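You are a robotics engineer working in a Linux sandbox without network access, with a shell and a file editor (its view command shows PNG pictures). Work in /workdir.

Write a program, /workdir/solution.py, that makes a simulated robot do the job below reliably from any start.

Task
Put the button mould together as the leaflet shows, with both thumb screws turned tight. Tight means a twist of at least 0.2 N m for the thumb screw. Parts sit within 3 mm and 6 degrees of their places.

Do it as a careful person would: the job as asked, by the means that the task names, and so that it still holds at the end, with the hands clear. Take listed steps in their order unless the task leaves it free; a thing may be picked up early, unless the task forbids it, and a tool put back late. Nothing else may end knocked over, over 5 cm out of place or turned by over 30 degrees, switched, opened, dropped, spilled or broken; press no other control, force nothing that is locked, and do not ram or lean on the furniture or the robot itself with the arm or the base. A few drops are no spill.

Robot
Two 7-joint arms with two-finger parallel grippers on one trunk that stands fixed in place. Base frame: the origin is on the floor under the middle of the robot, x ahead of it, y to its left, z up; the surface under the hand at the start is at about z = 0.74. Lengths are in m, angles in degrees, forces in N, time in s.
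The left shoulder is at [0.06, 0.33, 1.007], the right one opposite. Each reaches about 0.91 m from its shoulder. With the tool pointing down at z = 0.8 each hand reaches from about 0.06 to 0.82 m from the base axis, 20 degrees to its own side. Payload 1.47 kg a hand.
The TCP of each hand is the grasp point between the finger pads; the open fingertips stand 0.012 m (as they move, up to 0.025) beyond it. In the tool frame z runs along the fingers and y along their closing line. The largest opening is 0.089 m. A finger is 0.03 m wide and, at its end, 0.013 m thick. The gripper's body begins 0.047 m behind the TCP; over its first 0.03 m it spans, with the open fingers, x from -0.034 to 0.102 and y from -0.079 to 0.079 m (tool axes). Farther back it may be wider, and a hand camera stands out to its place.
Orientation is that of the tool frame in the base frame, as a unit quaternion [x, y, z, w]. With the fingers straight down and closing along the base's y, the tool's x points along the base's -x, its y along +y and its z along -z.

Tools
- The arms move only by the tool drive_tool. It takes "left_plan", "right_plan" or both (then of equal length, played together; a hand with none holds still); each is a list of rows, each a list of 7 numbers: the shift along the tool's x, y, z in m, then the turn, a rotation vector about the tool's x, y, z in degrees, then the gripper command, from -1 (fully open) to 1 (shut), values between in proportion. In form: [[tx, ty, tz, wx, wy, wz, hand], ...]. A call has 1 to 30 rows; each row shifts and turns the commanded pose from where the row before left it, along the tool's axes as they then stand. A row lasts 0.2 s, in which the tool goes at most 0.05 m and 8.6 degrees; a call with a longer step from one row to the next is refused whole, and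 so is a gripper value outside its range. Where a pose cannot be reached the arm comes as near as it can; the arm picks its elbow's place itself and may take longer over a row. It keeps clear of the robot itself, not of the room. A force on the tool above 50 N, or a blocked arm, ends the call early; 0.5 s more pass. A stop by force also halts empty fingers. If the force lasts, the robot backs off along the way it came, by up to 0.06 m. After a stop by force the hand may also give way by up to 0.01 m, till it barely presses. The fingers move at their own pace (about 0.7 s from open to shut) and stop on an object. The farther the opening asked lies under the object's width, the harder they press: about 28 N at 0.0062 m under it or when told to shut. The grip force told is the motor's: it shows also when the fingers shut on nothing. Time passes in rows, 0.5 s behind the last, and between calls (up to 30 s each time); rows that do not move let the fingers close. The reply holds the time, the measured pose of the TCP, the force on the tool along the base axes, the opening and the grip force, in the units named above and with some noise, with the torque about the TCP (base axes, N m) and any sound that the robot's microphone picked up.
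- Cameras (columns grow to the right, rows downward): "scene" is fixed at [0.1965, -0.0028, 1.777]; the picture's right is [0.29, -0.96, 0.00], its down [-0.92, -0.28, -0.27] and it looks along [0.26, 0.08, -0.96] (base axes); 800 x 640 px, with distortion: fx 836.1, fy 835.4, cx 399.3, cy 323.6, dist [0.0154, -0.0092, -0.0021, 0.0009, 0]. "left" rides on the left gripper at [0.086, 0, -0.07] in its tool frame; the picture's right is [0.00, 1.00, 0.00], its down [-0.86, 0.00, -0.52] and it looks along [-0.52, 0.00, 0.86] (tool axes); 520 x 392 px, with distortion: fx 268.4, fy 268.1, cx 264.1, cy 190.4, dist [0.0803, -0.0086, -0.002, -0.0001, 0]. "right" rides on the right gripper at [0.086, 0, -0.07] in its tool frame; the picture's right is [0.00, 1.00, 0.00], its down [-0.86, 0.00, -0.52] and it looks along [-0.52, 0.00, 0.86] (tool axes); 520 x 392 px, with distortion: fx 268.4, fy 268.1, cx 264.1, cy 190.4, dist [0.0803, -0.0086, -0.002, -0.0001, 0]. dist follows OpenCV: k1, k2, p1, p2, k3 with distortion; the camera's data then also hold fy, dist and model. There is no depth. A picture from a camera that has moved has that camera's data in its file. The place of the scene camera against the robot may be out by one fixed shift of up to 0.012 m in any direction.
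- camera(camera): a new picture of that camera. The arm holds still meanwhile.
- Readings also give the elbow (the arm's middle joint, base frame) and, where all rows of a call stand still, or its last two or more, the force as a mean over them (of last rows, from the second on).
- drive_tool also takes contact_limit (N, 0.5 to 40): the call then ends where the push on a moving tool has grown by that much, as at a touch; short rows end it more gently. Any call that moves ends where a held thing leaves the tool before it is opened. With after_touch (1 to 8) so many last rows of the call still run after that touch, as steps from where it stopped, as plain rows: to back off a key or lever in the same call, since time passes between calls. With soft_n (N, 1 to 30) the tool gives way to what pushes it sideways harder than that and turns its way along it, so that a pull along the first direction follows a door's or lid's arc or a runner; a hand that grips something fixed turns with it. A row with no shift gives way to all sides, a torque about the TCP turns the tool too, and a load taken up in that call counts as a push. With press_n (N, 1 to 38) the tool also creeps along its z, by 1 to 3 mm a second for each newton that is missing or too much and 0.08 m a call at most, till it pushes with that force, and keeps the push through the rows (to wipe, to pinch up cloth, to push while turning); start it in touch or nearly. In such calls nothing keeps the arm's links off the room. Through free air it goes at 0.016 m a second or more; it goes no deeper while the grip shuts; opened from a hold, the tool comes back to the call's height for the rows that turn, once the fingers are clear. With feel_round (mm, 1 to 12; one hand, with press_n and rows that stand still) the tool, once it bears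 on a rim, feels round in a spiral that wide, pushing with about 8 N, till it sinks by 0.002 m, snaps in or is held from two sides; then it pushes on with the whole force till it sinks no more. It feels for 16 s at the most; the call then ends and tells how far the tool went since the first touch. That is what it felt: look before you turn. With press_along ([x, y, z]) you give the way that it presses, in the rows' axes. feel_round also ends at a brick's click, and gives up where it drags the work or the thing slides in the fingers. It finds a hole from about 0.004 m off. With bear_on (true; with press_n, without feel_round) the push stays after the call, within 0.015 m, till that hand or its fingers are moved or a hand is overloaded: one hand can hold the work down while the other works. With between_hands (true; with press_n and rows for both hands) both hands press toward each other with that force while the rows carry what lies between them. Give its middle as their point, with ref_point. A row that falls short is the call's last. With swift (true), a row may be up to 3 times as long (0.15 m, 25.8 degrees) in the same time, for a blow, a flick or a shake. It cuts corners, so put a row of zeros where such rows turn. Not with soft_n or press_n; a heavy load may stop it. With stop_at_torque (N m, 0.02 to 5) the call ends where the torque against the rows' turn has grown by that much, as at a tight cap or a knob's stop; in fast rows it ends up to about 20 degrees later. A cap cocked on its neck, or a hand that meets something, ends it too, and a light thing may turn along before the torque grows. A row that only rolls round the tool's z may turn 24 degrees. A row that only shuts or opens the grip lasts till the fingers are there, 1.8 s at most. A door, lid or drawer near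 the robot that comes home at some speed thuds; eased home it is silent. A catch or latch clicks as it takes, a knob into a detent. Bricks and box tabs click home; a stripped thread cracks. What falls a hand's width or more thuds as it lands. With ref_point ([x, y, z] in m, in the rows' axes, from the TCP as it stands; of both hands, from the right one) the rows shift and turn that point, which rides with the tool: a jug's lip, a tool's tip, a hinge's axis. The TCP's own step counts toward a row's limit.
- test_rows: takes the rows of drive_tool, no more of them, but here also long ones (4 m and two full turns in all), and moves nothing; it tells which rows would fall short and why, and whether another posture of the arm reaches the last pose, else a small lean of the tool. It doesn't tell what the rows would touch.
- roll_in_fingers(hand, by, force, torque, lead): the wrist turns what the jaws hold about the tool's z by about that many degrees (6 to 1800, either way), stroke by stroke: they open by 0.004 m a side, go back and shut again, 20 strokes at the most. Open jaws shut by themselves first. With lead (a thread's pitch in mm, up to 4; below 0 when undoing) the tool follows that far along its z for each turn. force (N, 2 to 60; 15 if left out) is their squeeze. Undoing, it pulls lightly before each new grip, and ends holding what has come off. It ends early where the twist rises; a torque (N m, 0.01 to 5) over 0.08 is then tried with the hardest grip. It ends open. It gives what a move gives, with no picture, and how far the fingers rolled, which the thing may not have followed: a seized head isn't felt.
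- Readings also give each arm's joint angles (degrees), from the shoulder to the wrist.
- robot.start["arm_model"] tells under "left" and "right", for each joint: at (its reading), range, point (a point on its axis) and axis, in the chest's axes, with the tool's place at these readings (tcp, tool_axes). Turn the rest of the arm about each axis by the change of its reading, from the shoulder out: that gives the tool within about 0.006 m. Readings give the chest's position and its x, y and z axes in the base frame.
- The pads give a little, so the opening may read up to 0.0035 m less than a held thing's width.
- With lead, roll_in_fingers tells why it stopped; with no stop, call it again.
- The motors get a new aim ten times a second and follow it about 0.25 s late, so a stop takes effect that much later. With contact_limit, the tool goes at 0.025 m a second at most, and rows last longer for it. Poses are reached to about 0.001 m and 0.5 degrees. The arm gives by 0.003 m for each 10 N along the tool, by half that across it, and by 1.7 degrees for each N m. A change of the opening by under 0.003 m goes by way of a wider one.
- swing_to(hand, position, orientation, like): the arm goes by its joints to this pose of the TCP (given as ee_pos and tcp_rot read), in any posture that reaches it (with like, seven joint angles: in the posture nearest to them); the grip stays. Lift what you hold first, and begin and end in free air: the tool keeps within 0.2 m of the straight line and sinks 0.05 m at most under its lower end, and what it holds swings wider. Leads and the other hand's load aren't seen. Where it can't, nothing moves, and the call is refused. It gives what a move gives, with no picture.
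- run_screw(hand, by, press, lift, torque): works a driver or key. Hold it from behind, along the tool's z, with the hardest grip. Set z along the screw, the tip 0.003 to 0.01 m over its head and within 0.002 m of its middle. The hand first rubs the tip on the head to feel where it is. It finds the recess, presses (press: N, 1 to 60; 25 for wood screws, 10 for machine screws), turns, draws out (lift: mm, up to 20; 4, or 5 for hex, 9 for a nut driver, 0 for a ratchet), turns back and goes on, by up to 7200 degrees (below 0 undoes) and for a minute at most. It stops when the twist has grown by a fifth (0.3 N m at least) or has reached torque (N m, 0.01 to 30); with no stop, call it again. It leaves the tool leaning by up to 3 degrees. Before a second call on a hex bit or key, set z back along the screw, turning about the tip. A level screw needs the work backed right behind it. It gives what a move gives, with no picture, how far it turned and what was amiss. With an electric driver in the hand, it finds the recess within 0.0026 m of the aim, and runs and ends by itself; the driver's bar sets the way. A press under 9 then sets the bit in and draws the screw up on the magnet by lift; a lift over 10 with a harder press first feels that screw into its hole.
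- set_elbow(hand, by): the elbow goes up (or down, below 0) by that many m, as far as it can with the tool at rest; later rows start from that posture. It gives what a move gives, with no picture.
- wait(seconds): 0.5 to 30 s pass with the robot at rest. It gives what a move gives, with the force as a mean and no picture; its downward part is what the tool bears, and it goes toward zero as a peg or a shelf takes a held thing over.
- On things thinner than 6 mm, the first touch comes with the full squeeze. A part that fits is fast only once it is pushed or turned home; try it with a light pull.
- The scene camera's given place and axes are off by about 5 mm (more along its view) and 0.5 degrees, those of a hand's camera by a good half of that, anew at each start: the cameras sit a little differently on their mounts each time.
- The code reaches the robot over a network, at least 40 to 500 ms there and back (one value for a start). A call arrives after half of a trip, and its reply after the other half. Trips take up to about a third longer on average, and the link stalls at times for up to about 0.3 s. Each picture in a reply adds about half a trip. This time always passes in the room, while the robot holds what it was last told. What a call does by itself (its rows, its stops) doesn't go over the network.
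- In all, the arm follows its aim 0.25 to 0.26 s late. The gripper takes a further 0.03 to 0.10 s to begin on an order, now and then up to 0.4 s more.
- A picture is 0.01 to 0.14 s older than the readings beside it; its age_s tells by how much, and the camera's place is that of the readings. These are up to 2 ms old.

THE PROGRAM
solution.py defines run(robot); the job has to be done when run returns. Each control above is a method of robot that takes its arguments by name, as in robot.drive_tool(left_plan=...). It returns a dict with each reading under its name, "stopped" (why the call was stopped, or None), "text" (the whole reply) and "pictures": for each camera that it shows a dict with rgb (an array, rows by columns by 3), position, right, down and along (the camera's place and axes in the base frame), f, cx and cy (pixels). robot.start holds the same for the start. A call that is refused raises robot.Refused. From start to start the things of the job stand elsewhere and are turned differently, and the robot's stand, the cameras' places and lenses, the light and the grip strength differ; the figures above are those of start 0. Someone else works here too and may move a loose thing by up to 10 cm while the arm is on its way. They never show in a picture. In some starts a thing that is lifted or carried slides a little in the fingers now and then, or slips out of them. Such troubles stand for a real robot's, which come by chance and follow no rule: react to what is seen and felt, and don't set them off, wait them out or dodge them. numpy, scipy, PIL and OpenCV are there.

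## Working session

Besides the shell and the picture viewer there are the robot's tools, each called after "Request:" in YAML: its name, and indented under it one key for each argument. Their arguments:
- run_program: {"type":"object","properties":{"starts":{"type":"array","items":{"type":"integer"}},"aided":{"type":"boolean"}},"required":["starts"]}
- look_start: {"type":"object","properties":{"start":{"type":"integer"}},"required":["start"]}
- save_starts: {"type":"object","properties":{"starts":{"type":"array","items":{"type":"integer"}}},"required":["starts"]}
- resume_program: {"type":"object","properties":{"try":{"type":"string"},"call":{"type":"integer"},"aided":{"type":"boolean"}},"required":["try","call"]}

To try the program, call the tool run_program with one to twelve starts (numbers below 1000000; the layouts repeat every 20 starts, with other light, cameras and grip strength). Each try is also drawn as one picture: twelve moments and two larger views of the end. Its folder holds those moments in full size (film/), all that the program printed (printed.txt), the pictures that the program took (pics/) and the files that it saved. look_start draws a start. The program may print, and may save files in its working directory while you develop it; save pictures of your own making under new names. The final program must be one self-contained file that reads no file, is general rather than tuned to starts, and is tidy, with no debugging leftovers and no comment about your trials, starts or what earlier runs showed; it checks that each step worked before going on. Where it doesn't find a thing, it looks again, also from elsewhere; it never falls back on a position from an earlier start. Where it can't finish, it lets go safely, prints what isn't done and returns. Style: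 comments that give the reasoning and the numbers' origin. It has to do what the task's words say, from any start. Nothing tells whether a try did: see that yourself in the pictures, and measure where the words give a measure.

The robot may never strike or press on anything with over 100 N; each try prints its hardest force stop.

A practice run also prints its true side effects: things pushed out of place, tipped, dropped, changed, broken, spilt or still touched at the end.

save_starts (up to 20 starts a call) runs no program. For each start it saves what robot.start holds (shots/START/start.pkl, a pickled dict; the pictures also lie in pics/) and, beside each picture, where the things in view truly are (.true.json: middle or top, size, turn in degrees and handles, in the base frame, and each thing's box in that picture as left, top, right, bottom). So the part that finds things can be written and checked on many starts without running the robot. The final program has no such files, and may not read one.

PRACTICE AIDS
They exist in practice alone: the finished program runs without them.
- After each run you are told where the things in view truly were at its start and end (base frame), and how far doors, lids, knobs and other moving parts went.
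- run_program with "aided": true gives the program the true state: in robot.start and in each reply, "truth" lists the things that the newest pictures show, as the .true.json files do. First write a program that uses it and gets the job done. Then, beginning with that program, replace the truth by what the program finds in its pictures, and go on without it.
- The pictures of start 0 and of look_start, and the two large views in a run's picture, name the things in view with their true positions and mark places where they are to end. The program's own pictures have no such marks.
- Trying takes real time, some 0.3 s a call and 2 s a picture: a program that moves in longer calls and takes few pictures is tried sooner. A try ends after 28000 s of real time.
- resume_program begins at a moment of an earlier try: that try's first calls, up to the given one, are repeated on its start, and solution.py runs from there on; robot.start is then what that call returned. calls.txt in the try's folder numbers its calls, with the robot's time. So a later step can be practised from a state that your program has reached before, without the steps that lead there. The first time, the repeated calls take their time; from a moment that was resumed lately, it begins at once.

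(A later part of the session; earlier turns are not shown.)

```bash
cd /workdir; sed -n 420,900p solution.py
```

```text
# ---------------------------------------------------------------- keeping clear

class Room:
    """What is known of the bench, and how much room a hand or an arm has there."""

    def __init__(self, arms):
        self.arms = arms
        self.blocks = {}                # the pose of each flat thing
        self.loose, self.fitted = [], []
        self.plate_is_on = False
        self.rest = NOTHING             # points on the rest on which the plate came
        self.leaflet = None             # the middle of its lower edge, x pointing behind it
        self.front = .2                 # the bench's near edge
        # Until the wall on the left is seen: the left arm's shoulder surely has room to turn.
        self.wall = .45
        self.neighbour = -.45           # where the next workplace begins on the right

    def seat(self, kind, hole):
        return self.blocks[BASE] @ shift((*hole, kind.seat))

    def missing(self, kind):
        return kind.count - sum(part.kind is kind for part in self.loose + self.fitted)

    @property
    def window(self):
        """The corners of the part of the bench where the job's things can be."""
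        return (self.front, self.neighbour), (self.front + .6, self.wall - .015)

    def shapes(self, without=None, parts=True):
        """The leaflet, the next workplace, the blocks and the fitted parts as convex clouds of points."""
        back = LEAFLET_HEIGHT * np.tan(np.radians(LEAFLET_LEAN))
        # The leaflet is placed to about 8 mm, and its printed edge must not be taken for a pillar.
        section = ((-.015, 0), (back - .015, LEAFLET_HEIGHT), (back + .05, LEAFLET_HEIGHT), (back + .05, 0))
        shapes = [carry(self.leaflet, np.array([(x, side * LEAFLET_HALF, z)
                                                for (x, z), side in product(section, (-1, 1))]))]
        beside = product((self.front, self.front + .6), (self.neighbour, self.neighbour - .25), [BENCH])
        shapes.append(np.array([*beside]))
        shapes += [carry(pose, skin(block)) for block, pose in self.blocks.items() if block is not without]
        return shapes + [carry(part.pose, skin(part.kind)) for part in self.fitted if parts]

    def floor_at(self, points):
        """The height of the top block at each point, or else of the bench."""
        floor = np.full(points.shape[:-1], BENCH)
        for block, pose in self.blocks.items():
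            over = (abs((points - pose[:3, 3]) @ pose[:3, :2]) < block.half).all(-1)
            floor = np.maximum(floor, over * pose[2, 3])
        return floor

    def cloud(self, without=None, finished=False):
        """Points on everything on the bench, now or once the mould is `finished` but for its screws."""
        blocks, parts = dict(self.blocks), self.loose + self.fitted
        if finished:
            blocks[PLATE] = blocks[BASE] @ shift(PLATE_SEAT * Z)
            parts = [part for part in parts if part.kind is SCREW]
            parts += [Part(kind, self.seat(kind, hole))
                      for kind in (CORE, PIN, PILLAR) for hole in SEATS[kind]]
        points = [carry(pose, skin(block)) for block, pose in blocks.items() if block is not without]
        points += [carry(part.pose, skin(part.kind)) for part in parts if part is not without]
        return np.vstack([*points, self.rest])

    def free_spots(self, cloud):
        """Places on the bench with room for a hand all round, the handiest first."""
        (x0, y0), (x1, y1) = self.window
        spots = np.array([*product(np.arange(x0 + .08, x1, .02), np.arange(y0 + .1, y1, .02), [BENCH])])
        room = np.minimum(self.gap_to_walls(spots) - .04, cKDTree(cloud[:, :2]).query(spots[:, :2])[0])
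        # Both hands work best about 0.45 ahead and 0.2 to their own side.
        worth = np.minimum(room, .08) - .1 * np.hypot(spots[:, 0] - .45, abs(spots[:, 1]) - .2)
        chosen = []
        for k in np.argsort(-worth):
            if room[k] > .045 and all(apart(spots[k], spot) > .07 for spot in chosen):
                chosen.append(spots[k])
        return chosen[:5]

    def gap_to_walls(self, points):
        """The distance of points from the wall, the next workplace and the leaflet with all behind it."""
        over = points[..., 2] - BENCH - LEAFLET_HEIGHT          # nothing on the bench is taller
        gap = np.minimum(self.wall - points[..., 1], np.maximum(over, points[..., 1] - self.neighbour))
        if self.leaflet is None:        # until it is seen, it may stand anywhere well ahead
            return np.minimum(gap, np.maximum(over, .5 - points[..., 0]))
        x, y, z = np.moveaxis((points - self.leaflet[:3, 3]) @ self.leaflet[:3, :3], -1, 0)
        lean = np.radians(LEAFLET_LEAN)
        faces = [z * np.sin(lean) - x * np.cos(lean), abs(y) - LEAFLET_HALF, over]
        return np.minimum(gap, np.maximum.reduce(faces))

    def arm_gap(self, arm, joints, outline, now=False):
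        """For each posture the least room of the arm, and of `outline` in its tool frame.

        The other arm is taken as it stands `now`, or else as resting.
        """
        centres, radii = arm.balls(joints)
        hand = carry(arm.forward(joints)[0], outline)
        points = np.concatenate([centres, hand], 1)
        radii = np.concatenate([radii, np.zeros(len(outline))])
        gap = self.gap_to_walls(points)
        # The trunk's mast stands just behind the robot's middle.
        gap = np.minimum(gap, np.hypot(points[..., 0] + .05, points[..., 1]) - .1)
        for other in self.arms:
            # Each arm stands on a column that widens at the shoulder.
            x, y, z = np.moveaxis(points - other.points[0], -1, 0)
            column = np.maximum(np.hypot(x, y) - np.where(z > -.1, .1, .07), z - .06)
            first = 7 if other is arm else 0            # its own elbow belongs there
            gap[:, first:] = np.minimum(gap, column)[:, first:]
            if other is not arm:
                posture = (other.joints if now else other.resting)[None]
                theirs, sizes = other.balls(posture)
                theirs = np.vstack([theirs[0], carry(other.forward(posture)[0][0], -.05 * Z[None])])
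                spans = np.linalg.norm(points[:, :, None] - theirs, axis=-1) - np.append(sizes, .12)
                gap = np.minimum(gap, spans.min(2) - .02)
        gap[:, :centres.shape[1]] = np.minimum(gap[:, :centres.shape[1]], centres[..., 2] - SAFE + .02)
        return (gap - radii).min(1)

    def hand_gap(self, poses, boxes, cloud):
        """For each tool pose the least room between the hand and the things on the bench."""
        near = cloud[np.linalg.norm(cloud - poses[:, :3, 3].mean(0), axis=1) < .2]
        middles, halves = boxes.mean(1), np.diff(boxes, axis=1)[:, 0] / 2
        gaps = np.full(len(poses), .05)
        for k, pose in enumerate(poses):
            if len(near):
                beyond = abs(carry(inverse(pose), near)[:, None] - middles) - halves
                gaps[k] = min(.05, np.linalg.norm(np.maximum(beyond, 0), axis=2).min())
        # The bench itself is known to a fraction of a mm, so it gets 3 mm of credit.
        return np.minimum(gaps, carry(poses, corners_of(boxes))[..., 2].min(1) - BENCH + .003)

    def path_is_free(self, arm, postures):
        """Whether swings through these postures keep clear, or as clear as their ends are."""
        outline = np.vstack([corners_of(hand_boxes(arm.opening, arm.opening)), arm.load])
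        path = np.vstack([np.linspace(a, b, int(abs(b - a).max() / .07) + 2)
                          for a, b in zip(postures, postures[1:])])
        gaps = self.arm_gap(arm, path, outline, now=True)
        lowest = carry(arm.forward(path)[0], outline)[..., 2].min(1)
        return (gaps.min() > min(.012, gaps[0], gaps[-1]) - .002
                and lowest.min() > min(SAFE, lowest[0], lowest[-1]) - .008)

    def route(self, arm, goal):
        """Postures to swing through to a goal posture: straight, else by way of open air."""
        start = arm.joints
        if self.path_is_free(arm, [start, goal]):
            return [goal]
        ends = arm.forward(np.array([start, goal]))[0][:, :3, 3]
        high = max(BENCH + .25, ends[:, 2].max())
        spots = [(*ends.mean(0)[:2], high), (.45, .12 * arm.outward, high),
                 (.4, .2 * arm.outward, high + .08), (.5, 0, high + .08)]
        vias, reached = arm.postures(np.array([shift(spot) @ turn(Z, 180) @ DOWN for spot in spots]))
        vias = vias[reached & arm.within_limits(vias)]
        routes = []
        for via in vias:        # the wrist is turned on the way there, on the way on, or in between
            first, last = np.append(via[:6], start[6]), np.append(via[:6], goal[6])
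            routes += [[(first + last) / 2], [first], [last], [first, last]]
        # A slanting hand with a long load may need a way round that none of these give.
        others = (start + goal) / 2 + np.random.default_rng(0).normal(0, .3, (400, 7))
        lift = arm.forward(others)[0][:, 2, 3] - ends[:, 2].max()
        for choice in (routes, others[arm.within_limits(others) & (lift > 0) & (lift < .15), None]):
            for way in sorted(([start, *route, goal] for route in choice),
                              key=lambda way: len(way) * .5 + abs(np.diff(way, axis=0)).max(1).sum()):
                if self.path_is_free(arm, way):
                    return way[1:]
        return None

    def stances(self, arm, lows, highs, outline, start):
        """Postures at the high poses from which the arm can also go straight to the low ones.

        Gives (cost, index of the pose, posture), best first. The cost counts the joints' way
        from `start`, a low elbow, a twisted wrist and want of room; and a posture already tried
        in this step, so that a new attempt differs from the one that failed.
        """
        joints, good = arm.postures(highs)
        which = np.repeat(np.arange(len(highs)), len(arm.ELBOW_TURNS))
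        good &= arm.within_limits(joints)
        joints, which = joints[good], which[good]
        if not len(joints):
            return []
        lower, good = joints, np.ones(len(joints), bool)
        gap = self.arm_gap(arm, joints, outline)
        for share in (.5, 1):
            lower, reached = arm.follow(lower, (highs + share * (lows - highs))[which], 5)
            good &= reached & arm.within_limits(lower)
            gap = np.minimum(gap, self.arm_gap(arm, lower, outline))
        # Where joint 3 has to turn far, the shoulder is near its singularity and the elbow may go either way.
        good &= (gap > .008) & (abs(lower - joints) < (1, 1, .35, 1, 1, 1, 1)).all(1)
        _, points, axes = arm.forward(lower)
        cost = (abs(joints - start) @ (.15, .1, .15, .1, .1, .1, .12) + 3 * axes[:, 3, 2] ** 2
                + .3 * abs(lower[:, 4]) + .15 * abs(lower[:, 2]) + 60 * np.maximum(.03 - gap, 0)
                + 2 * np.maximum(np.radians(65) - lower[:, 3], 0))
        for tried in arm.tried:
            near = abs(joints - tried) < .35
            cost += .5 * near[:, :4].all(1) + near.all(1)
        return [(cost[k], which[k], joints[k]) for k in np.argsort(cost) if good[k]]


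# ---------------------------------------------------------------- choosing a grip

DEEP = .010                     # a standing part's axis crosses the pads this far from their tips
ASIDES = (0, .006, -.006, .011, -.011)      # where room is short, a part is held off the pads' middle
EVERY_WAY = np.arange(0, 360, 15)
# Angles of the tool to a lying part's axis, the best first. To hold the part upright, it leans as much.
SLANTS = (42, 30, 54, 66)
CROSSWISE = (90, 81, 99, 111, 126, 141)     # these serve only to lay it down elsewhere


@dataclass(eq=False)
class Reach:
    """One end of a carry: where the thing is, the tool's pose there and above, and the posture."""
    arm: Arm
    hold: np.ndarray            # the tool's pose in the thing's frame
    thing: np.ndarray
    high: np.ndarray
    joints: np.ndarray
    opening: float              # as wide as the neighbours allow
    cost: float

    @property
    def low(self):
        return self.thing @ self.hold


def standing_holds(kind):
    """Ways to hold an upright part, each with a penalty. The tool leans only to gain reach."""
    dislike = 20 if kind is PIN else 200        # of a grip aside; the pin's seat is close to two cores
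    for tilt, aside in product((0, 15, -15, 30, -30), ASIDES[:3] if kind is PIN else ASIDES):
        angle = np.radians(tilt)
        height = kind.tips + DEEP * np.cos(angle) + PAD * abs(np.sin(angle))
        yield (abs(tilt) / 10 + dislike * abs(aside), shift(height * Z) @ turn(Y, tilt) @ DOWN
               @ shift((aside, 0, DEEP - tip_of(kind.width))))


def lying_holds(kind, tilts):
    """Ways to hold a lying part with the tool at these angles to its axis, each with a penalty.

    The fingers' lowest corner stays 2 mm over the bench. The part then lies along a chord of the
    pads; the chord's middle is put at the pinch, and a short chord holds badly.
    """
    flat = Part(kind, lying_pose(kind, np.eye(4)))
    depth = min(flat.at(kind.pinch)[2] - BENCH - .002, .011)
    if kind.width == kind.length:               # for a part that has rolled against a block
        for aside, flip in product(ASIDES, (90, -90)):
            yield (200 * abs(aside), shift(kind.pinch * Z) @ turn(Y, -90) @ DOWN @ turn(Z, flip)
                   @ shift((aside, 0, depth - tip_of(kind.width))))
        return
    pad = np.array([(x, 0, tip_of(kind.width) - z)
                    for x, z in product(np.linspace(-PAD, PAD, 61), np.linspace(0, .03, 61))])
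    for tilt, flip in product(tilts, (0, 180)):
        hold = shift(kind.pinch * Z) @ turn(Y, -tilt) @ DOWN @ turn(Z, flip)
        heights = carry(flat.pose @ hold, pad)[:, 2]
        chord = pad[abs(heights - heights.min() - depth) < .0004]
        length = np.linalg.norm(np.ptp(chord, axis=0))
        yield (abs(tilt - tilts[0]) / 15 + 150 * max(0, .015 - length), hold @ shift(-chord.mean(0)))


def best_reach(room, arm, thing, poses, hold, cloud, start, margins, lift):
    """The best of these poses of a thing at which to take or leave it with this hold.

    The hand comes straight down by at least `lift`, its fingers a margin wider than the thing on
    either side. It needs 1.5 mm of room, and less than 6 mm counts against a pose.
    """
    width, lows = thing.width, poses @ hold
    shoulder = np.linalg.norm(lows[:, :3, 3] - .3 * lows[:, :3, 2] - arm.points[0], axis=1)
    poses, lows = poses[shoulder < .8], lows[shoulder < .8]
    if not len(poses):
        return None
    penalties, openings = np.full(len(lows), np.inf), np.zeros(len(lows))
    widths = np.minimum(width + 2 * np.array(margins), WIDEST)
    for rank, opening in enumerate(widths):
        todo = penalties > .4 * rank
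        if todo.any():
            boxes = hand_boxes(width, opening)
            gaps = np.min([room.hand_gap(shift(up * Z) @ lows[todo], boxes, cloud)
                           for up in (0, .03)], axis=0)
            penalty = np.where(gaps > .0015, .4 * rank + 500 * np.maximum(.006 - gaps, 0), np.inf)
            openings[todo] = np.where(penalty < penalties[todo], opening, openings[todo])
            penalties[todo] = np.minimum(penalty, penalties[todo])
    free = np.flatnonzero(penalties < np.inf)
    if not len(free):
        return None
    rise = max(lift, SAFE - poses[0, 2, 3] + .01)       # the plate hangs 8 mm under its face
    highs = shift(rise * Z) @ lows[free]
    outline = corners_of(hand_boxes(width, widths[0]))
    found = [Reach(arm, hold, poses[free[k]], highs[k], joints, openings[free[k]],
                   cost + penalties[free[k]])
             for cost, k, joints in room.stances(arm, lows[free], highs, outline, start)]
    return min(found, key=lambda reach: reach.cost, default=None)


def spun(pose, angles=EVERY_WAY):
    """A pose turned about its own axis: a round part looks the same in each of these."""
    return np.array([pose @ turn(Z, angle) for angle in angles])


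def plan_carry(room, thing, sources, targets, holds, cloud, arm):
    """The hold that suits both ends of a carry best: a Reach for each, or None."""
    best, least = None, np.inf
    for penalty, hold in sorted(holds, key=lambda hold: hold[0]):
        if penalty + .5 > least:
            break
        take = best_reach(room, arm, thing, sources, hold, cloud, arm.joints, (.011, .007, .004), .1)
        if take is None or penalty + take.cost > least:
            continue
        leave = best_reach(room, arm, thing, targets, hold, cloud, take.joints, (.004, .0025), .1)
        if leave is not None and penalty + take.cost + leave.cost < least:
            best, least = (take, leave), penalty + take.cost + leave.cost
    return best


# ---------------------------------------------------------------- pictures

def ramp(value, low, high):
    return np.clip((value - low) / (high - low), 0, 1)


def paint(mask, points, value):
    cv2.fillConvexPoly(mask, cv2.convexHull(np.clip(points, -4000, 4000).round().astype(np.int32)), value)


class View:
    """A hand camera's picture.

    It is placed by the hand's own readings, not by the place that comes with it: for the right
    arm the two differ by 1.5 mm, more than a hole forgives.
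    """

    def __init__(self, arm, picture, other):
        self.arm, self.tool, self.lens = arm, arm.pose, picture
        self.rgb = picture["rgb"].astype(np.float32)
        self.clear = np.ones(self.rgb.shape[:2], np.uint8)      # where no hand or arm is in the way
        knuckles = [[(-PAD, .012 * side, -.085), (PAD, .07 * side, -.045)] for side in (-1, 1)]
        for box in [*hand_boxes(arm.opening, arm.opening)[2:], *np.array(knuckles)]:
            paint(self.clear, self.project(carry(self.tool, corners_of([box]))), 0)
        self.clear[-12:] = 0                                    # the gripper's body
        cube = np.array([*product((-1, 1), repeat=3)])
        centres, radii = other.balls(other.joints[None])
        hand = [carry(other.pose, corners_of([box])) for box in hand_boxes(0, WIDEST)]
        self.clear &= 1 - self.shadow([*(centres[0, :, None] + radii[:, None, None] * cube), *hand])
        self.clear = cv2.erode(self.clear, np.ones((7, 7)))
        self.cues = self.colour_cues()

    def tone(self, thing):
        """An image in which the thing is brighter than all around it, if there is one.

        A spring's coils are full of edges and its outline is lost in its shadow, but it is bluer
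        than anything else.
        """
        if thing == SPRING:
            return 80 * np.log((self.rgb[..., 2] + 6) / (self.rgb[..., 1] + 6))
        return self.rgb[..., 0] if isinstance(thing, Block) else None

    def colour_cues(self):
        """Maps from 0 to 1 of each material.

        In logs of red and of blue over green, the mat reads (-0.72, -0.4), grey (0.05, -0.1),
        copper (0.58, -0.67), brass (0.3, -0.9) and the springs (-0.36, 0.37); the light and the
        camera move these by up to 0.1. Brightness is taken against the mat's.
        """
        red, green, blue = np.moveaxis(np.log(cv2.GaussianBlur(self.rgb, (0, 0), .7) + 6), -1, 0)
        warm, cool = red - green, blue - green
        mat = self.clear & (warm <= np.percentile(warm[self.clear > 0], 15))
        bright = green - np.median(green[mat > 0])
        plain = np.minimum(ramp(cool, .15, 0), ramp(warm - cool, .65, .45))
        return {"mat": np.minimum(ramp(warm, -.3, -.42), plain),
                "pale": np.minimum(ramp(bright, -.5, .05), ramp(warm, -.22, -.05)),
                "copper": ramp(warm - cool, .45, .75),
                "blue": ramp(cool, 0, .18),
                "black": np.minimum(plain, np.maximum(   # a screw's end faces mirror the mat
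                    np.minimum(ramp(warm, -.4, -.15), ramp(bright, .25, -.15)), ramp(bright, -.7, -1.1)))}

    def place(self, mount=None):
        return self.tool @ self.arm.camera @ nudge(self.arm.mount if mount is None else mount)

    def project(self, points, mount=None):
        """Pixels (column, row) of points in the base frame; OpenCV's lens model."""
        place = self.place(mount)
        x, y, z = np.moveaxis((points - place[:3, 3]) @ place[:3, :3], -1, 0)
        x, y = x / np.maximum(z, 1e-4), y / np.maximum(z, 1e-4)
        k1, k2, p1, p2, k3 = self.lens["dist"]
        r2 = np.minimum(x * x + y * y, 2.5)             # beyond the picture's corners it would fold
        radial = 1 + r2 * (k1 + r2 * (k2 + r2 * k3))
        xy, xx, yy = np.clip(x * y, -2, 2), np.minimum(x * x, 2), np.minimum(y * y, 2)
        return np.stack([self.lens["f"] * (x * radial + 2 * p1 * xy + p2 * (r2 + 2 * xx)) + self.lens["cx"],
                         self.lens["fy"] * (y * radial + 2 * p2 * xy + p1 * (r2 + 2 * yy)) + self.lens["cy"]],
                        -1)

    def sample(self, image, pixels):
        """An image's values at pixels in a two-dimensional array; 0 outside the picture."""
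        return cv2.remap(image.astype(np.float32), np.clip(pixels, -9, 999).astype(np.float32), None,
                         cv2.INTER_LINEAR)

    def sees(self, points):
        return self.sample(self.clear, self.project(points)[None])[0] > .99

    def shadow(self, shapes):
        """A mask of where these convex clouds of points stand in the picture."""
        mask = np.zeros_like(self.clear)
        for points in shapes:
            if (carry(inverse(self.place()), points)[:, 2] > .02).all():
                paint(mask, self.project(points), 1)
        return mask


# ---------------------------------------------------------------- finding things roughly

class Chart:
    """One cue on a level plane, put together from several views. Rows run along x, columns along y."""

    def __init__(self, views, cue, height, window, step, hidden=()):
        self.step = step
        xs, ys = (np.arange(a, b, step) for a, b in zip(*window))
        self.grid = np.stack(np.meshgrid(xs, ys, [BENCH + height], indexing="ij"), -1)[:, :, 0]
        total, seen, self.most = np.zeros((3, len(xs), len(ys)), np.float32)
        for view in views:
            pixels = view.project(self.grid)
            # Steep views count most: in them a tall thing covers little but its own place.
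            steep = unit(view.place()[:3, 3] - self.grid)[..., 2]
            weight = view.sample(view.clear > view.shadow(hidden), pixels) * (steep > .45) * steep ** 6
            values = view.sample(view.cues[cue], pixels)
            if cue == "copper":         # a flat top may glare white; the other views then decide
                weight *= view.sample(view.rgb[..., 1] < .8 * view.rgb[..., 1].max(), pixels)
            total += weight * values
            seen += weight
            self.most = np.maximum(self.most, values * (weight > 0))
        self.values = total / np.maximum(seen, 1e-6)

    def match(self, pattern, reach, angles, count):
        """The best places of a pattern, a function of x and y in its own frame: (score, pose)."""
        ticks = self.step * np.arange(-int(reach / self.step), int(reach / self.step) + 1)
        x, y = np.meshgrid(ticks, ticks, indexing="ij")
        best, turned = np.full(self.values.shape, -9.), np.zeros(self.values.shape)
        for angle in angles:
            c, s = np.cos(np.radians(angle)), np.sin(np.radians(angle))
            score = cv2.filter2D(self.values, -1, pattern(c * x + s * y, c * y - s * x).astype(np.float32),
                                 borderType=cv2.BORDER_CONSTANT)
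            turned[score > best] = angle
            best = np.maximum(best, score)
        found = []
        for _ in range(count):
            peak = np.unravel_index(best.argmax(), best.shape)
            found.append((best[peak], shift(self.grid[peak]) @ turn(Z, turned[peak])))
            best[np.linalg.norm(self.grid - self.grid[peak], axis=2) < max(.018, reach / 2)] = -9
        return found


def share(region):
    return region / max(region.sum(), 1)


def block_pattern(block):
    """Scores 1 for a pale face with dark holes and a dark margin."""
    def pattern(x, y):
        beyond = np.maximum(abs(x) - block.half[0], abs(y) - block.half[1])
        holes = np.any([np.hypot(x - a, y - b) < radius for a, b, radius in block.holes], axis=0)
        weight = min(.5, 6 * holes.sum() / (beyond < 0).sum())
        return (share((beyond < 0) & ~holes) - weight * share(holes)
                - (1 - weight) * share((beyond > 0) & (beyond < .012)))
    return pattern


def leaflet_pattern(x, y):
    """The lowest 3 cm of the leaflet, with bare mat before and beside it."""
    sheet = (x > 0) & (x < .03) & (abs(y) < LEAFLET_HALF)
    before = (x < 0) & (x > -.02) & (abs(y) < LEAFLET_HALF)
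    beside = (x > 0) & (x < .02) & (abs(y) > LEAFLET_HALF) & (abs(y) < LEAFLET_HALF + .04)
    return share(sheet) - .8 * share(before) - .2 * share(beside)


def standing_pattern(kind):
    def pattern(x, y):
        beyond = np.hypot(x, y) - kind.radius(kind.face)
        return share(beyond < 0) - .7 * share((beyond > .002) & (beyond < .008))
    return pattern


def lying_pattern(kind):
    def pattern(x, y):
        beyond = np.maximum(abs(y) - kind.radius(x + kind.length / 2), abs(x) - kind.length / 2)
        return share(beyond < 0) - share((beyond > .002) & (beyond < .008))
    return pattern


def lying_pose(kind, middle):
    """The pose of a part that lies with its middle at this place and its top toward the place's x.

    It rests on its widest ring and, if it is top-heavy like a screw, on its foot.
    """
```

```bash
cd /workdir; sed -n 900,1380p solution.py
```

```text
    """
    widest = max(kind.profile, key=lambda ring: ring[1])
    rise = np.arctan2(widest[1] - kind.radius(.001), widest[0]) if kind == SCREW else 0
    axis = np.cos(rise) * middle[:3, 0] + np.sin(rise) * Z
    level = BENCH + widest[1] * np.cos(rise) + (kind.length / 2 - widest[0]) * np.sin(rise)
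    return along(np.append(middle[:2, 3], level) - kind.length / 2 * axis, axis)


# ---------------------------------------------------------------- measuring by edges

def circle(count):
    """Points on a unit circle, and its tangents there."""
    angles = np.linspace(0, 2 * np.pi, count, endpoint=False)
    points = np.column_stack([np.cos(angles), np.sin(angles), 0 * angles])
    return points, np.cross(Z, points)


def block_outline(block, rim):
    """Points on the edges of a block's face, and tangents that have the face on their right."""
    points, tangents = [], []
    for x, y, radius in block.holes:
        ring, tangent = circle(int(12 + 1500 * radius))
        points.append((x, y, 0) + radius * ring)
        tangents.append(tangent)
    corners = np.array([(1, 1, 0), (1, -1, 0), (-1, -1, 0), (-1, 1, 0), (1, 1, 0)]) * (*block.half, 0)
    for a, b in zip(corners, corners[1:]) if rim else ():
        points.append(np.linspace(a, b, int(np.linalg.norm(b - a) / .005))[1:-1])
        tangents.append(np.tile(unit(b - a), (len(points[-1]), 1)))
    return np.vstack(points), np.vstack(tangents)


def part_shapes(kind, pose):
    """A part as a row of convex pieces."""
    hoops = carry(pose, rings(kind, 24))
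    return [np.vstack(pair) for pair in zip(hoops, hoops[1:])]


def part_outline(kind, pose, view, floor):
    """Points on a round part's outline above the floor, and tangents that have it on their right."""
    eye = carry(inverse(pose), view.place()[None, :3, 3])[0]
    heights = np.arange(.0015, kind.length - .001, .002)
    radii = kind.radius(heights)
    slopes = (kind.radius(heights + .0005) - kind.radius(heights - .0005)) / .001
    grazing = (radii + slopes * (eye[2] - heights)) / np.hypot(*eye[:2])    # cosine of the flank's angle
    flank = (abs(slopes) < .6) & (abs(grazing) < .95)
    points, tangents, faces = [], [], []
    for side in (-1, 1):
        angles = np.arctan2(eye[1], eye[0]) + side * np.arccos(grazing[flank])
        outward = np.column_stack([np.cos(angles), np.sin(angles), 0 * angles])
        points.append(radii[flank, None] * outward + heights[flank, None] * Z)
        tangents.append(slopes[flank, None] * outward + Z)
        faces.append(np.zeros(len(angles), bool))
    for height in kind.rims:
        ring, tangent = circle(int(16 + 1800 * kind.radius(height)))
        points.append(kind.radius(height) * ring + height * Z)
        tangents.append(tangent)
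        # The rim of an end that faces the camera shows all round.
        faces.append(np.full(len(ring), kind != SPRING and height == kind.face and eye[2] > height + .01))
    points, tangents, faces = map(np.concatenate, (points, tangents, faces))
    placed = carry(pose, points)
    pixels, normals = across(view, placed, tangents @ pose[:3, :3].T)
    beside = view.sample(view.shadow(part_shapes(kind, pose)), pixels + 1.6 * np.array([normals, -normals]))
    keep = (faces | (beside.min(0) < .5)) & (placed[:, 2] > floor)
    tangents[beside[0] < beside[1]] *= -1
    return points[keep], tangents[keep]


def across(view, points, tangents):
    """The pixels of points on an edge, and the unit directions across it in the picture."""
    pixels = view.project(points)
    way = unit(view.project(points + 1e-4 * tangents) - pixels + 1e-9)
    return pixels, np.column_stack([-way[:, 1], way[:, 0]])


def edges_near(view, pixels, normals, reach, tone):
    """How far along each normal the strongest edge lies, to a fraction of a pixel; and if one does.

    The tone must grow along the normal; without one, any change of colour counts.
    """
    steps = np.arange(-reach - 2, reach + 2.01, .25)
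    image = view.rgb if tone is None else tone
    lines = view.sample(image, pixels[:, None] + steps[:, None] * normals[:, None])
    slopes = 4 * gaussian_filter1d(lines, 3, axis=1, order=1)[:, 7:-7]
    if tone is None:
        slopes, lines = np.linalg.norm(slopes, axis=2) / np.sqrt(3), lines.mean(2)
    steps = steps[7:-7]
    before, middle, after = slopes[:, :-2], slopes[:, 1:-1], slopes[:, 2:]
    peaks = np.where((middle >= before) & (middle > after), middle, 0)
    pick = np.arange(len(pixels)), (peaks * np.exp(-.7 * (steps[1:-1] / reach) ** 2)).argmax(1)
    bend = np.minimum(before[pick] - 2 * middle[pick] + after[pick], -1e-6)
    offsets = steps[1:-1][pick[1]] + .25 * np.clip(.5 * (before[pick] - after[pick]) / bend, -1, 1)
    return offsets, peaks[pick] > 1.2 + .02 * abs(lines).mean(1)      # the grain stays under this


SLIDE, SLIDE_AND_TURN, STAND_FREE = np.eye(6)[:2], np.eye(6)[[0, 1, 5]], np.eye(6)[[0, 1, 2, 5]]


def fit(views, thing, pose, freedoms, doubt, floor=0., calibrate=False):
    """Moves a thing's pose until its edges lie on those in the pictures.

    `freedoms` are rows of shifts and turns in the base's axes, and `doubt` is how far off the
    pose may be. With `calibrate`, the camera's place on the hand is fitted too. Gives the pose and
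    the share of its edges that were found within a pixel.
    """
    flat, arm = isinstance(thing, Block), views[0].arm
    middle = shift(pose[:3, 3] + (0 if flat else thing.length / 2 * pose[:3, 2]))
    count, first = len(freedoms), pose

    def moved(x):
        return middle @ nudge(x[:count] @ freedoms) @ inverse(middle) @ first

    def marks(pose, doubt):
        for view in views:
            points, tangents = (block_outline(thing, not calibrate) if flat
                                else part_outline(thing, pose, view, floor))
            seen = view.sees(carry(pose, points)) if len(points) else []
            if np.sum(seen) > 8:
                pixels, normals = across(view, carry(pose, points[seen]), tangents[seen] @ pose[:3, :3].T)
                reach = max(1.5, doubt * view.lens["f"] / np.linalg.norm(view.place()[:3, 3] - middle[:3, 3]))
                tone = view.tone(thing)
                offsets, found = edges_near(view, pixels, normals, reach, tone)
                if tone is not None and found.any():    # a bright thing blooms by up to a pixel all round
                    offsets -= np.clip(np.median(offsets[found]), -1, 1)
                yield view, points[seen], pixels + offsets[:, None] * normals, normals, found, offsets, reach

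    def misfit(x, marked):
        errors = [((view.project(carry(moved(x), points), x[count:] if calibrate else None) - edges)
                   * normals).sum(1)[found] / max(.3, reach / 4)
                  for view, points, edges, normals, found, _, reach in marked]
        return np.concatenate([*errors, x / .01])       # what the edges leave open stays as it was

    x = np.zeros(count + 6 * calibrate)
    if calibrate:
        x[count:] = arm.mount
    for share_of_doubt in (1, .6, .35, .2, .1):
        x = least_squares(misfit, x, args=([*marks(moved(x), doubt * share_of_doubt)],), loss="cauchy",
                          x_scale=1e-3, max_nfev=12).x
        if calibrate:
            arm.mount = x[count:]
    hits = [found & (abs(offsets) < 1) for *_, found, offsets, _ in marks(moved(x), 0)]
    return moved(x), np.concatenate(hits).mean() if hits else 0.


# ---------------------------------------------------------------- finding the things

REACHABLE = ((.1, -.62), (.98, .68))    # the corners of what both hands can reach


def steepest(views, point, count=3):
    """The views that show a point most nearly from above."""
    showing = [view for view in views if view.sees(point[None])[0]]
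    return sorted(showing, key=lambda view: -unit(view.place()[:3, 3] - point)[2])[:count]


def brightness(views, points):
    return np.mean([view.sample(view.rgb[..., 0], view.project(points)[None])[0] for view in views], 0)


def find_limits(room, views):
    """Finds the leaflet and the mat's ends: the bench's edge, the wall and the next workplace."""
    chart = Chart(views, "mat", 0, REACHABLE, .003)
    mat, xs, ys = chart.most > .5, chart.grid[:, 0, 0], chart.grid[0, :, 1]
    rows = mat.mean(1) > .2
    front = xs[rows.argmax()]
    columns = mat[(xs > front + .03) & (xs < front + .35)].mean(0) > .6
    if not (rows.any() and columns.any()):
        return False
    room.front, room.neighbour, room.wall = front, ys[columns].min(), ys[columns].max()
    chart = Chart(views, "pale", 0, room.window, .004)
    (score, pose), = chart.match(leaflet_pattern, LEAFLET_HALF + .05, range(-40, 41), 1)
    room.leaflet = pose if score > .6 else None
    return score > .6


def find_block(room, views, block):
    """Puts a block into the room, if the views show it."""
    room.blocks.pop(block, None)
    chart = Chart(views, "pale", block.top, room.window, .002, room.shapes(parts=False))
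    best, most = None, .6
    for _, guess in chart.match(block_pattern(block), np.hypot(*block.half) + .012,
                                range(0, 360 if block is RACK else 180, 4), 3):
        above = steepest(views, guess[:3, 3], 1)
        if above and room.floor_at(guess[:3, 3]) == BENCH:
            # With its height left free, the fit forgives a camera that is not yet calibrated.
            pose, score = fit(above, block, guess, STAND_FREE, .008)
            if score > most and abs(pose[2, 3] - guess[2, 3]) < (.02 if block is PLATE else .012):
                best, most = shift((guess[2, 3] - pose[2, 3]) * Z) @ pose, score
    if best is None:
        return
    above = steepest(views, best[:3, 3], 2)
    if block in (BASE, PLATE):          # their ends differ only by the pin's hole, which shows dark
        (x, y), = PIN_HOLES
        hole, opposite = brightness(above[:1], carry(best, np.array([(x, y, 0), (-x, -y, 0)])))
        best = best @ turn(Z, 180 * (hole > opposite))
    room.blocks[block], _ = fit(above, block, best, SLIDE_AND_TURN, .003)
    if block is PLATE and len(room.rest):
        # It may have come off its rest. Views from afar tell its slope to 0.5 degrees, its height to 2 mm.
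        pose, score = fit(steepest(views, best[:3, 3]), block, room.blocks[block], np.eye(6), .008)
        if score > .8 and (lean_of(pose) > 2 or abs(pose[2, 3] - best[2, 3]) > .005):
            room.blocks[block] = pose


def measure(room, views, part, doubt):
    """The part as the views show it near where it is thought to be."""
    pose, score = fit(views, part.kind, part.pose, SLIDE if part.stands else SLIDE_AND_TURN, doubt,
                      room.floor_at(np.array([part.at(0), part.at(part.kind.length)])).min() + .001)
    return Part(part.kind, pose, score)


def guesses(room, views, kind, standing, window):
    """Parts that the colours suggest, standing or lying on the bench."""
    height = kind.face if standing else kind.width / 2
    hidden = [shape for shape in room.shapes() if not BENCH < shape[:, 2].max() < BENCH + height]
    chart = Chart(views, kind.cue, height, window, .002, hidden)
    if standing:
        places = chart.match(standing_pattern(kind), .024, [0], kind.count + 5)
    else:
        places = chart.match(lying_pattern(kind), kind.length / 2 + .012, range(0, 360, 8), kind.count + 5)
    places = [place for score, place in places if score > .2 and room.floor_at(place[:3, 3]) == BENCH]
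    if standing:
        return [Part(kind, shift((*place[:2, 3], BENCH))) for place in places]
    flips = (0, 45, 90, 135) if kind is SPRING else (0, 180)    # from above, a lying spring is a square
    return [Part(kind, lying_pose(kind, place @ turn(Z, flip))) for place in places for flip in flips]


def homes(room, kind):
    """The pillars come in their rack, and the pin in its block."""
    block, places = {PILLAR: (RACK, RACK_PLACES), PIN: (STAND, ((0, 0),))}.get(kind, (None, ()))
    return [Part(kind, room.blocks[block] @ shift((*place, -block.top))) for place in places
            if block in room.blocks]


# ---------------------------------------------------------------- finding a stray
# A part that slips may end on top of a block or leaning on one, in any direction.

STRAY = .12                     # how far round a spot close views show the bench well


def clearance(room, kind, middles, axes, samples=12):
    """For each of many poses, how high a part's underside is over the bench and the blocks."""
    heights = np.linspace(.001, kind.length, samples)
    under = unit(axes * axes[:, 2:] - Z + 1e-9)
    points = (middles[:, None] + (heights - kind.length / 2)[:, None] * axes[:, None]
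              + kind.radius(heights)[:, None] * under[:, None])
    return (points[..., 2] - room.floor_at(points)).min(1)


def settled(room, part):
    """The part in the lowest pose near by in which it rests on the bench or the blocks, if there is one.

    That tells its height and slope better than pictures taken from above.
    """
    axes = np.array([(part.pose @ turn(Y, pitch))[:3, 2] for pitch in np.arange(-20, 20.1, .25)])
    gaps = clearance(room, part.kind, np.tile(part.middle, (len(axes), 1)), axes, 80)
    best = gaps.argmax()
    if abs(gaps[best]) > .004 or best in (0, len(axes) - 1):
        return part
    foot = part.middle - gaps[best] * Z - part.kind.length / 2 * axes[best]
    return replace(part, pose=along(foot, axes[best]))


def traces(room, view, kind):
    """An image of what hints at a part of this kind, blank where a known thing is.

    For most kinds that is their colour. A pillar mirrors whatever is round it, but its flanks and
    its reflections all run along it: its image holds the direction of the edges, as complex numbers
    with the angle doubled.
    """
    free = view.clear > view.shadow([carry(part.pose, skin(part.kind)) for part in room.loose + room.fitted])
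    if kind is not PILLAR:
        return gaussian_filter(view.cues[kind.cue] * free, 1)
    (x0, y0), (x1, y1) = room.window
    mat = np.array([*product(np.linspace(x0 + .012, x1, 30), np.linspace(y0, y1, 30), [BENCH])])
    mat = view.shadow([mat[carry(inverse(view.place()), mat)[:, 2] > .03]])
    faces = view.shadow([carry(pose, np.array([*product((-1, 1), (-1, 1), [0])]) * (*block.half, 0))
                         for block, pose in room.blocks.items()])
    plain = binary_erosion(mat > view.shadow(room.shapes(parts=False))) | binary_erosion(faces)
    logs = np.log(view.rgb + 6)
    slopes = (cv2.Sobel(logs, -1, 1, 0) + 1j * cv2.Sobel(logs, -1, 0, 1)) / 8
    edges = (slopes ** 2).mean(2) / ((abs(slopes) ** 2).mean(2) + .02 ** 2)     # smudges stay under 0.02
    return gaussian_filter(edges * binary_erosion(plain & free, np.ones((5, 5))), 1.2)


def likeness(view, image, kind, middles, axes):
    """For each of many poses, how well a part there explains a view's traces."""
    shares = np.linspace(.04, .96, 10)
    radii = kind.radius(shares * kind.length)
    foot, top = (view.project(middles + k * kind.length * axes) @ (1, 1j) for k in (-.5, .5))
    normals = 1j * np.exp(1j * np.angle(top - foot))
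    scale = view.lens["f"] / carry(inverse(view.place()), middles)[:, 2]
    image = np.pad(image, 1)            # pixels are complex numbers here; beyond the picture all is 0
    axis = foot[:, None] + shares * (top - foot)[:, None] + 1.5 + 1.5j

    def beside(offsets):
        pixels = axis + (normals * scale)[:, None] * offsets
        return image[pixels.imag.clip(0, len(image) - 1).astype(int),
                     pixels.real.clip(0, len(image[0]) - 1).astype(int)].mean(1)

    if kind is PILLAR:      # both flanks must show
        return np.sqrt(np.prod([(beside(side * radii) / normals ** 2).real.clip(0) for side in (-1, 1)], 0))
    return np.mean([beside(.6 * side * radii) - beside(side * (radii + .003)) for side in (-1, 1)], 0)


def by_its_grooves(views, part):
    """A pillar turned and slid so that its two grooves lie on dark rings in the pictures, if they do."""
    heights, slides = np.arange(-.012, PILLAR.length + .012, .00025), np.arange(-.009, .009, .00025)
    found = []
    for pose in (part.pose, part.reversed):
        darkness = 0
        for view in views:
            toward = unit(carry(inverse(pose), view.place()[None, :3, 3]) * (1, 1, 0))
            facing = np.array([carry(turn(Z, angle), toward) for angle in range(-40, 41, 10)])
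            pixels = view.project(carry(pose, PILLAR.width / 2 * facing + heights[:, None] * Z))
            lines = np.log(view.sample(view.rgb[..., 1], pixels) + 6)
            darkness += gaussian_filter1d(lines.mean(0), 3, order=2)
        both = np.min([np.interp(groove + slides, heights, darkness) for groove in GROOVES], 0)
        found.append((both.max(), pose @ shift(slides[both.argmax()] * Z)))
    depth, pose = max(found, key=lambda pair: pair[0])
    return Part(PILLAR, pose) if depth > .004 else None     # grooves give 0.005 to 0.045


def upright_poses(room, kind, spot, scores):
    """Middles and axes of a part standing on the bench or a block, at every mm round a spot."""
    ticks = np.arange(-STRAY, STRAY, .001)
    middles = np.append(spot, 0) + np.stack(np.meshgrid(ticks, ticks, [0]), -1).reshape(-1, 3)
    middles[:, 2] = room.floor_at(middles) + kind.length / 2
    axes = np.tile(Z, (len(middles), 1))
    return middles, axes, scores(middles, axes)


def tilted_poses(room, kind, spot, scores):
    """Poses drawn at random and let down on what is under them; the best are improved step by step."""
    # A pose is found from about 4 mm and 6 degrees off, so this many draws hit each a few times.
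    count, dice = 200000, np.random.default_rng(0)
    middles = np.append(spot, BENCH) + dice.uniform(-STRAY, STRAY, (count, 3)) * (1, 1, 0)
    axes = dice.normal(size=(count, 3))
    axes[:, 2] *= dice.choice((0, .7, 3), count, p=(.35, .55, .1))      # lying, leaning, steep
    axes = unit(axes)
    middles[:, 2] -= clearance(room, kind, middles, axes)
    best = np.argsort(-scores(middles, axes))[:400]
    middles, axes = middles[best], axes[best]
    for spread in (.004, .003, .003, .002, .002, .001, .001, .0005):
        slide, swivel = dice.normal(0, spread, (2, 30, *middles.shape)) * (np.arange(30) > 0)[:, None, None]
        middles, axes = (middles + slide).reshape(-1, 3), unit(axes + 20 * swivel).reshape(-1, 3)
        afloat = (abs(clearance(room, kind, middles, axes)) - .001).clip(0, .02)
        worth = (scores(middles, axes) - 10 * afloat).reshape(30, -1)
        best = worth.argmax(0) * len(best) + np.arange(len(best))
        middles, axes, worth = middles[best], axes[best], worth.max(0)
    return middles, axes, worth


def strays(room, views, kind, spot):
    """The parts of a kind that close views show round a spot, in whatever pose."""
    images = [traces(room, view, kind) for view in views]

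    def scores(middles, axes):
        return np.mean([likeness(view, image, kind, middles, axes) for view, image in zip(views, images)], 0)

    for poses in (upright_poses, tilted_poses):
        middles, axes, worth = poses(room, kind, spot, scores)
        for _ in range(5):
            best = worth.argmax()
            # A coloured part's likeness is 0.65 or more, and that of the base's brass nipples under 0.5.
            if worth[best] < (.2 if kind is PILLAR else .55):
                break
            axis = axes[best] * (1 if axes[best, 2] > 0 else -1)
            part = Part(kind, along(middles[best] - kind.length / 2 * axis, axis))
            if poses is upright_poses:
                part = measure(room, views, part, .002)
            elif kind is not PILLAR:
                fits = [fit(views, kind, pose, np.eye(6), .004, BENCH)
                        for pose in (part.pose, part.reversed)[:1 if part.stands else 2]]
                free = Part(kind, *max(fits, key=lambda found: found[1]))
                part = measure(room, views, settled(room, free), .002)
                part = part if part.score > free.score - .1 else free       # it may lean on a block's side
            elif part := by_its_grooves(views, settled(room, part)):
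                part = measure(room, views, settled(room, part), .002)
            # A lying pillar's edges are faint, but its grooves have vouched for it.
            if part and part.score > (.35 if kind is PILLAR and not part.stands else .6):
                yield replace(part, score=worth[best] + part.score)
            worth[(np.linalg.norm(middles - middles[best], axis=1) < .012) & (abs(axes @ axis) > .95)] = -9


def overlap(a, b):
    along_a, along_b = (np.linspace(part.at(.004), part.at(part.kind.length - .004), 12) for part in (a, b))
    return np.linalg.norm(along_a[:, None] - along_b, axis=2).min() < .008


def find_parts(room, views, window, close=False):
    """Replaces what is known of the loose parts in a window by what the views show.

    True parts show 0.7 or more of their edges and chance fits up to 0.5. A pillar may show only 0.5,
    and its empty hole up to 0.45; such weak finds count only if nothing better turns up.
    """
    def inside(part):
        return (window[0] < part.middle[:2]).all() and (part.middle[:2] < window[1]).all()

    def admit(parts):
        for part in sorted(parts, key=lambda part: -part.score):
            known = room.loose + room.fitted
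            if room.missing(part.kind) and not any(overlap(part, other) for other in known):
                room.loose.append(part)

    room.loose = [part for part in room.loose if not inside(part)]
    for kind in KINDS:
        # A part is sought in its home, then standing, then lying. A spring looks much the same either
        # way, so both are weighed at once. A slim part often leans, which only `strays` allows for.
        ways = {SPRING: [(True, False)], SCREW: [(False,)]}.get(kind, [(), (True,), (False,)])
        weak = []
        for stances in ways[:1] if close and kind in (PIN, PILLAR) else ways:
            if room.missing(kind):
                parts = [] if stances else homes(room, kind)
                for standing in stances:
                    parts += guesses(room, views, kind, standing, window)
                parts = [measure(room, above, part, .004) for part in parts
                         if inside(part) and (above := steepest(views, part.middle))]
                admit(part for part in parts if part.score > (.6 if stances or close else .42))
                if kind is PILLAR and stances != (True,):
                    weak += [part for part in parts if part.score > .47]
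        if close and room.missing(kind):
            admit(strays(room, views, kind, np.mean(window, 0)))
        admit(weak)


# ---------------------------------------------------------------- moving about

class Hands:
    """Both arms, moved only along ways that the room allows."""

    def __init__(self, robot):
        self.robot = robot
        readings = dict(robot.start)
        self.left, self.right = self.arms = [Arm(robot, readings, side) for side in ("left", "right")]
        self.room = Room(self.arms)

    def other(self, arm):
        return self.right if arm is self.left else self.left

    def by_nearness(self, point):
        return sorted(self.arms, key=lambda arm: apart(arm.points[0], point))

    def busy_first(self):
        return sorted(self.arms, key=lambda arm: -abs(arm.joints - arm.resting).max())

    def look(self, arm):
        return View(arm, self.robot.camera(camera=arm.side)["pictures"][arm.side], self.other(arm))

    def swing(self, arm, joints, goal, halvings=3):
        """One swing. The robot may refuse a long one that it takes in pieces."""
        try:
            stopped = arm.swing(joints, goal)
        except self.robot.Refused as refusal:
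            if not halvings:
                raise Trouble(f"the {arm.side} arm refused a swing: {refusal}") from None
            half = (arm.joints + joints) / 2
            self.swing(arm, half, arm.forward(half[None])[0][0], halvings - 1)
            return self.swing(arm, joints, goal, halvings - 1)
        if stopped:
            raise Trouble(f"a swing of the {arm.side} arm was stopped: {stopped}")

    def travel(self, arm, joints, goal):
        """Swings to a posture; tells whether there was a free way."""
        route = self.room.route(arm, joints)
        if route is not None:
            for via in route[:-1]:
                self.swing(arm, via, arm.forward(via[None])[0][0])
            self.swing(arm, joints, goal)
        return route is not None

    def go(self, reach):
        """Goes to the top of a reach. One hand works at a time, while the other rests."""
        self.rest(self.other(reach.arm))
        reach.arm.tried.append(reach.joints)
        if not self.travel(reach.arm, reach.joints, reach.high):
            raise Trouble(f"the {reach.arm.side} arm has no free way")

    def go_to_any(self, arm, poses):
        """Goes to the handiest of these poses; tells whether there was one."""
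        poses, outline = np.array(poses), corners_of(hand_boxes(arm.opening, arm.opening))
        found = self.room.stances(arm, poses, poses, outline, arm.joints)[:4]
        if found:
```

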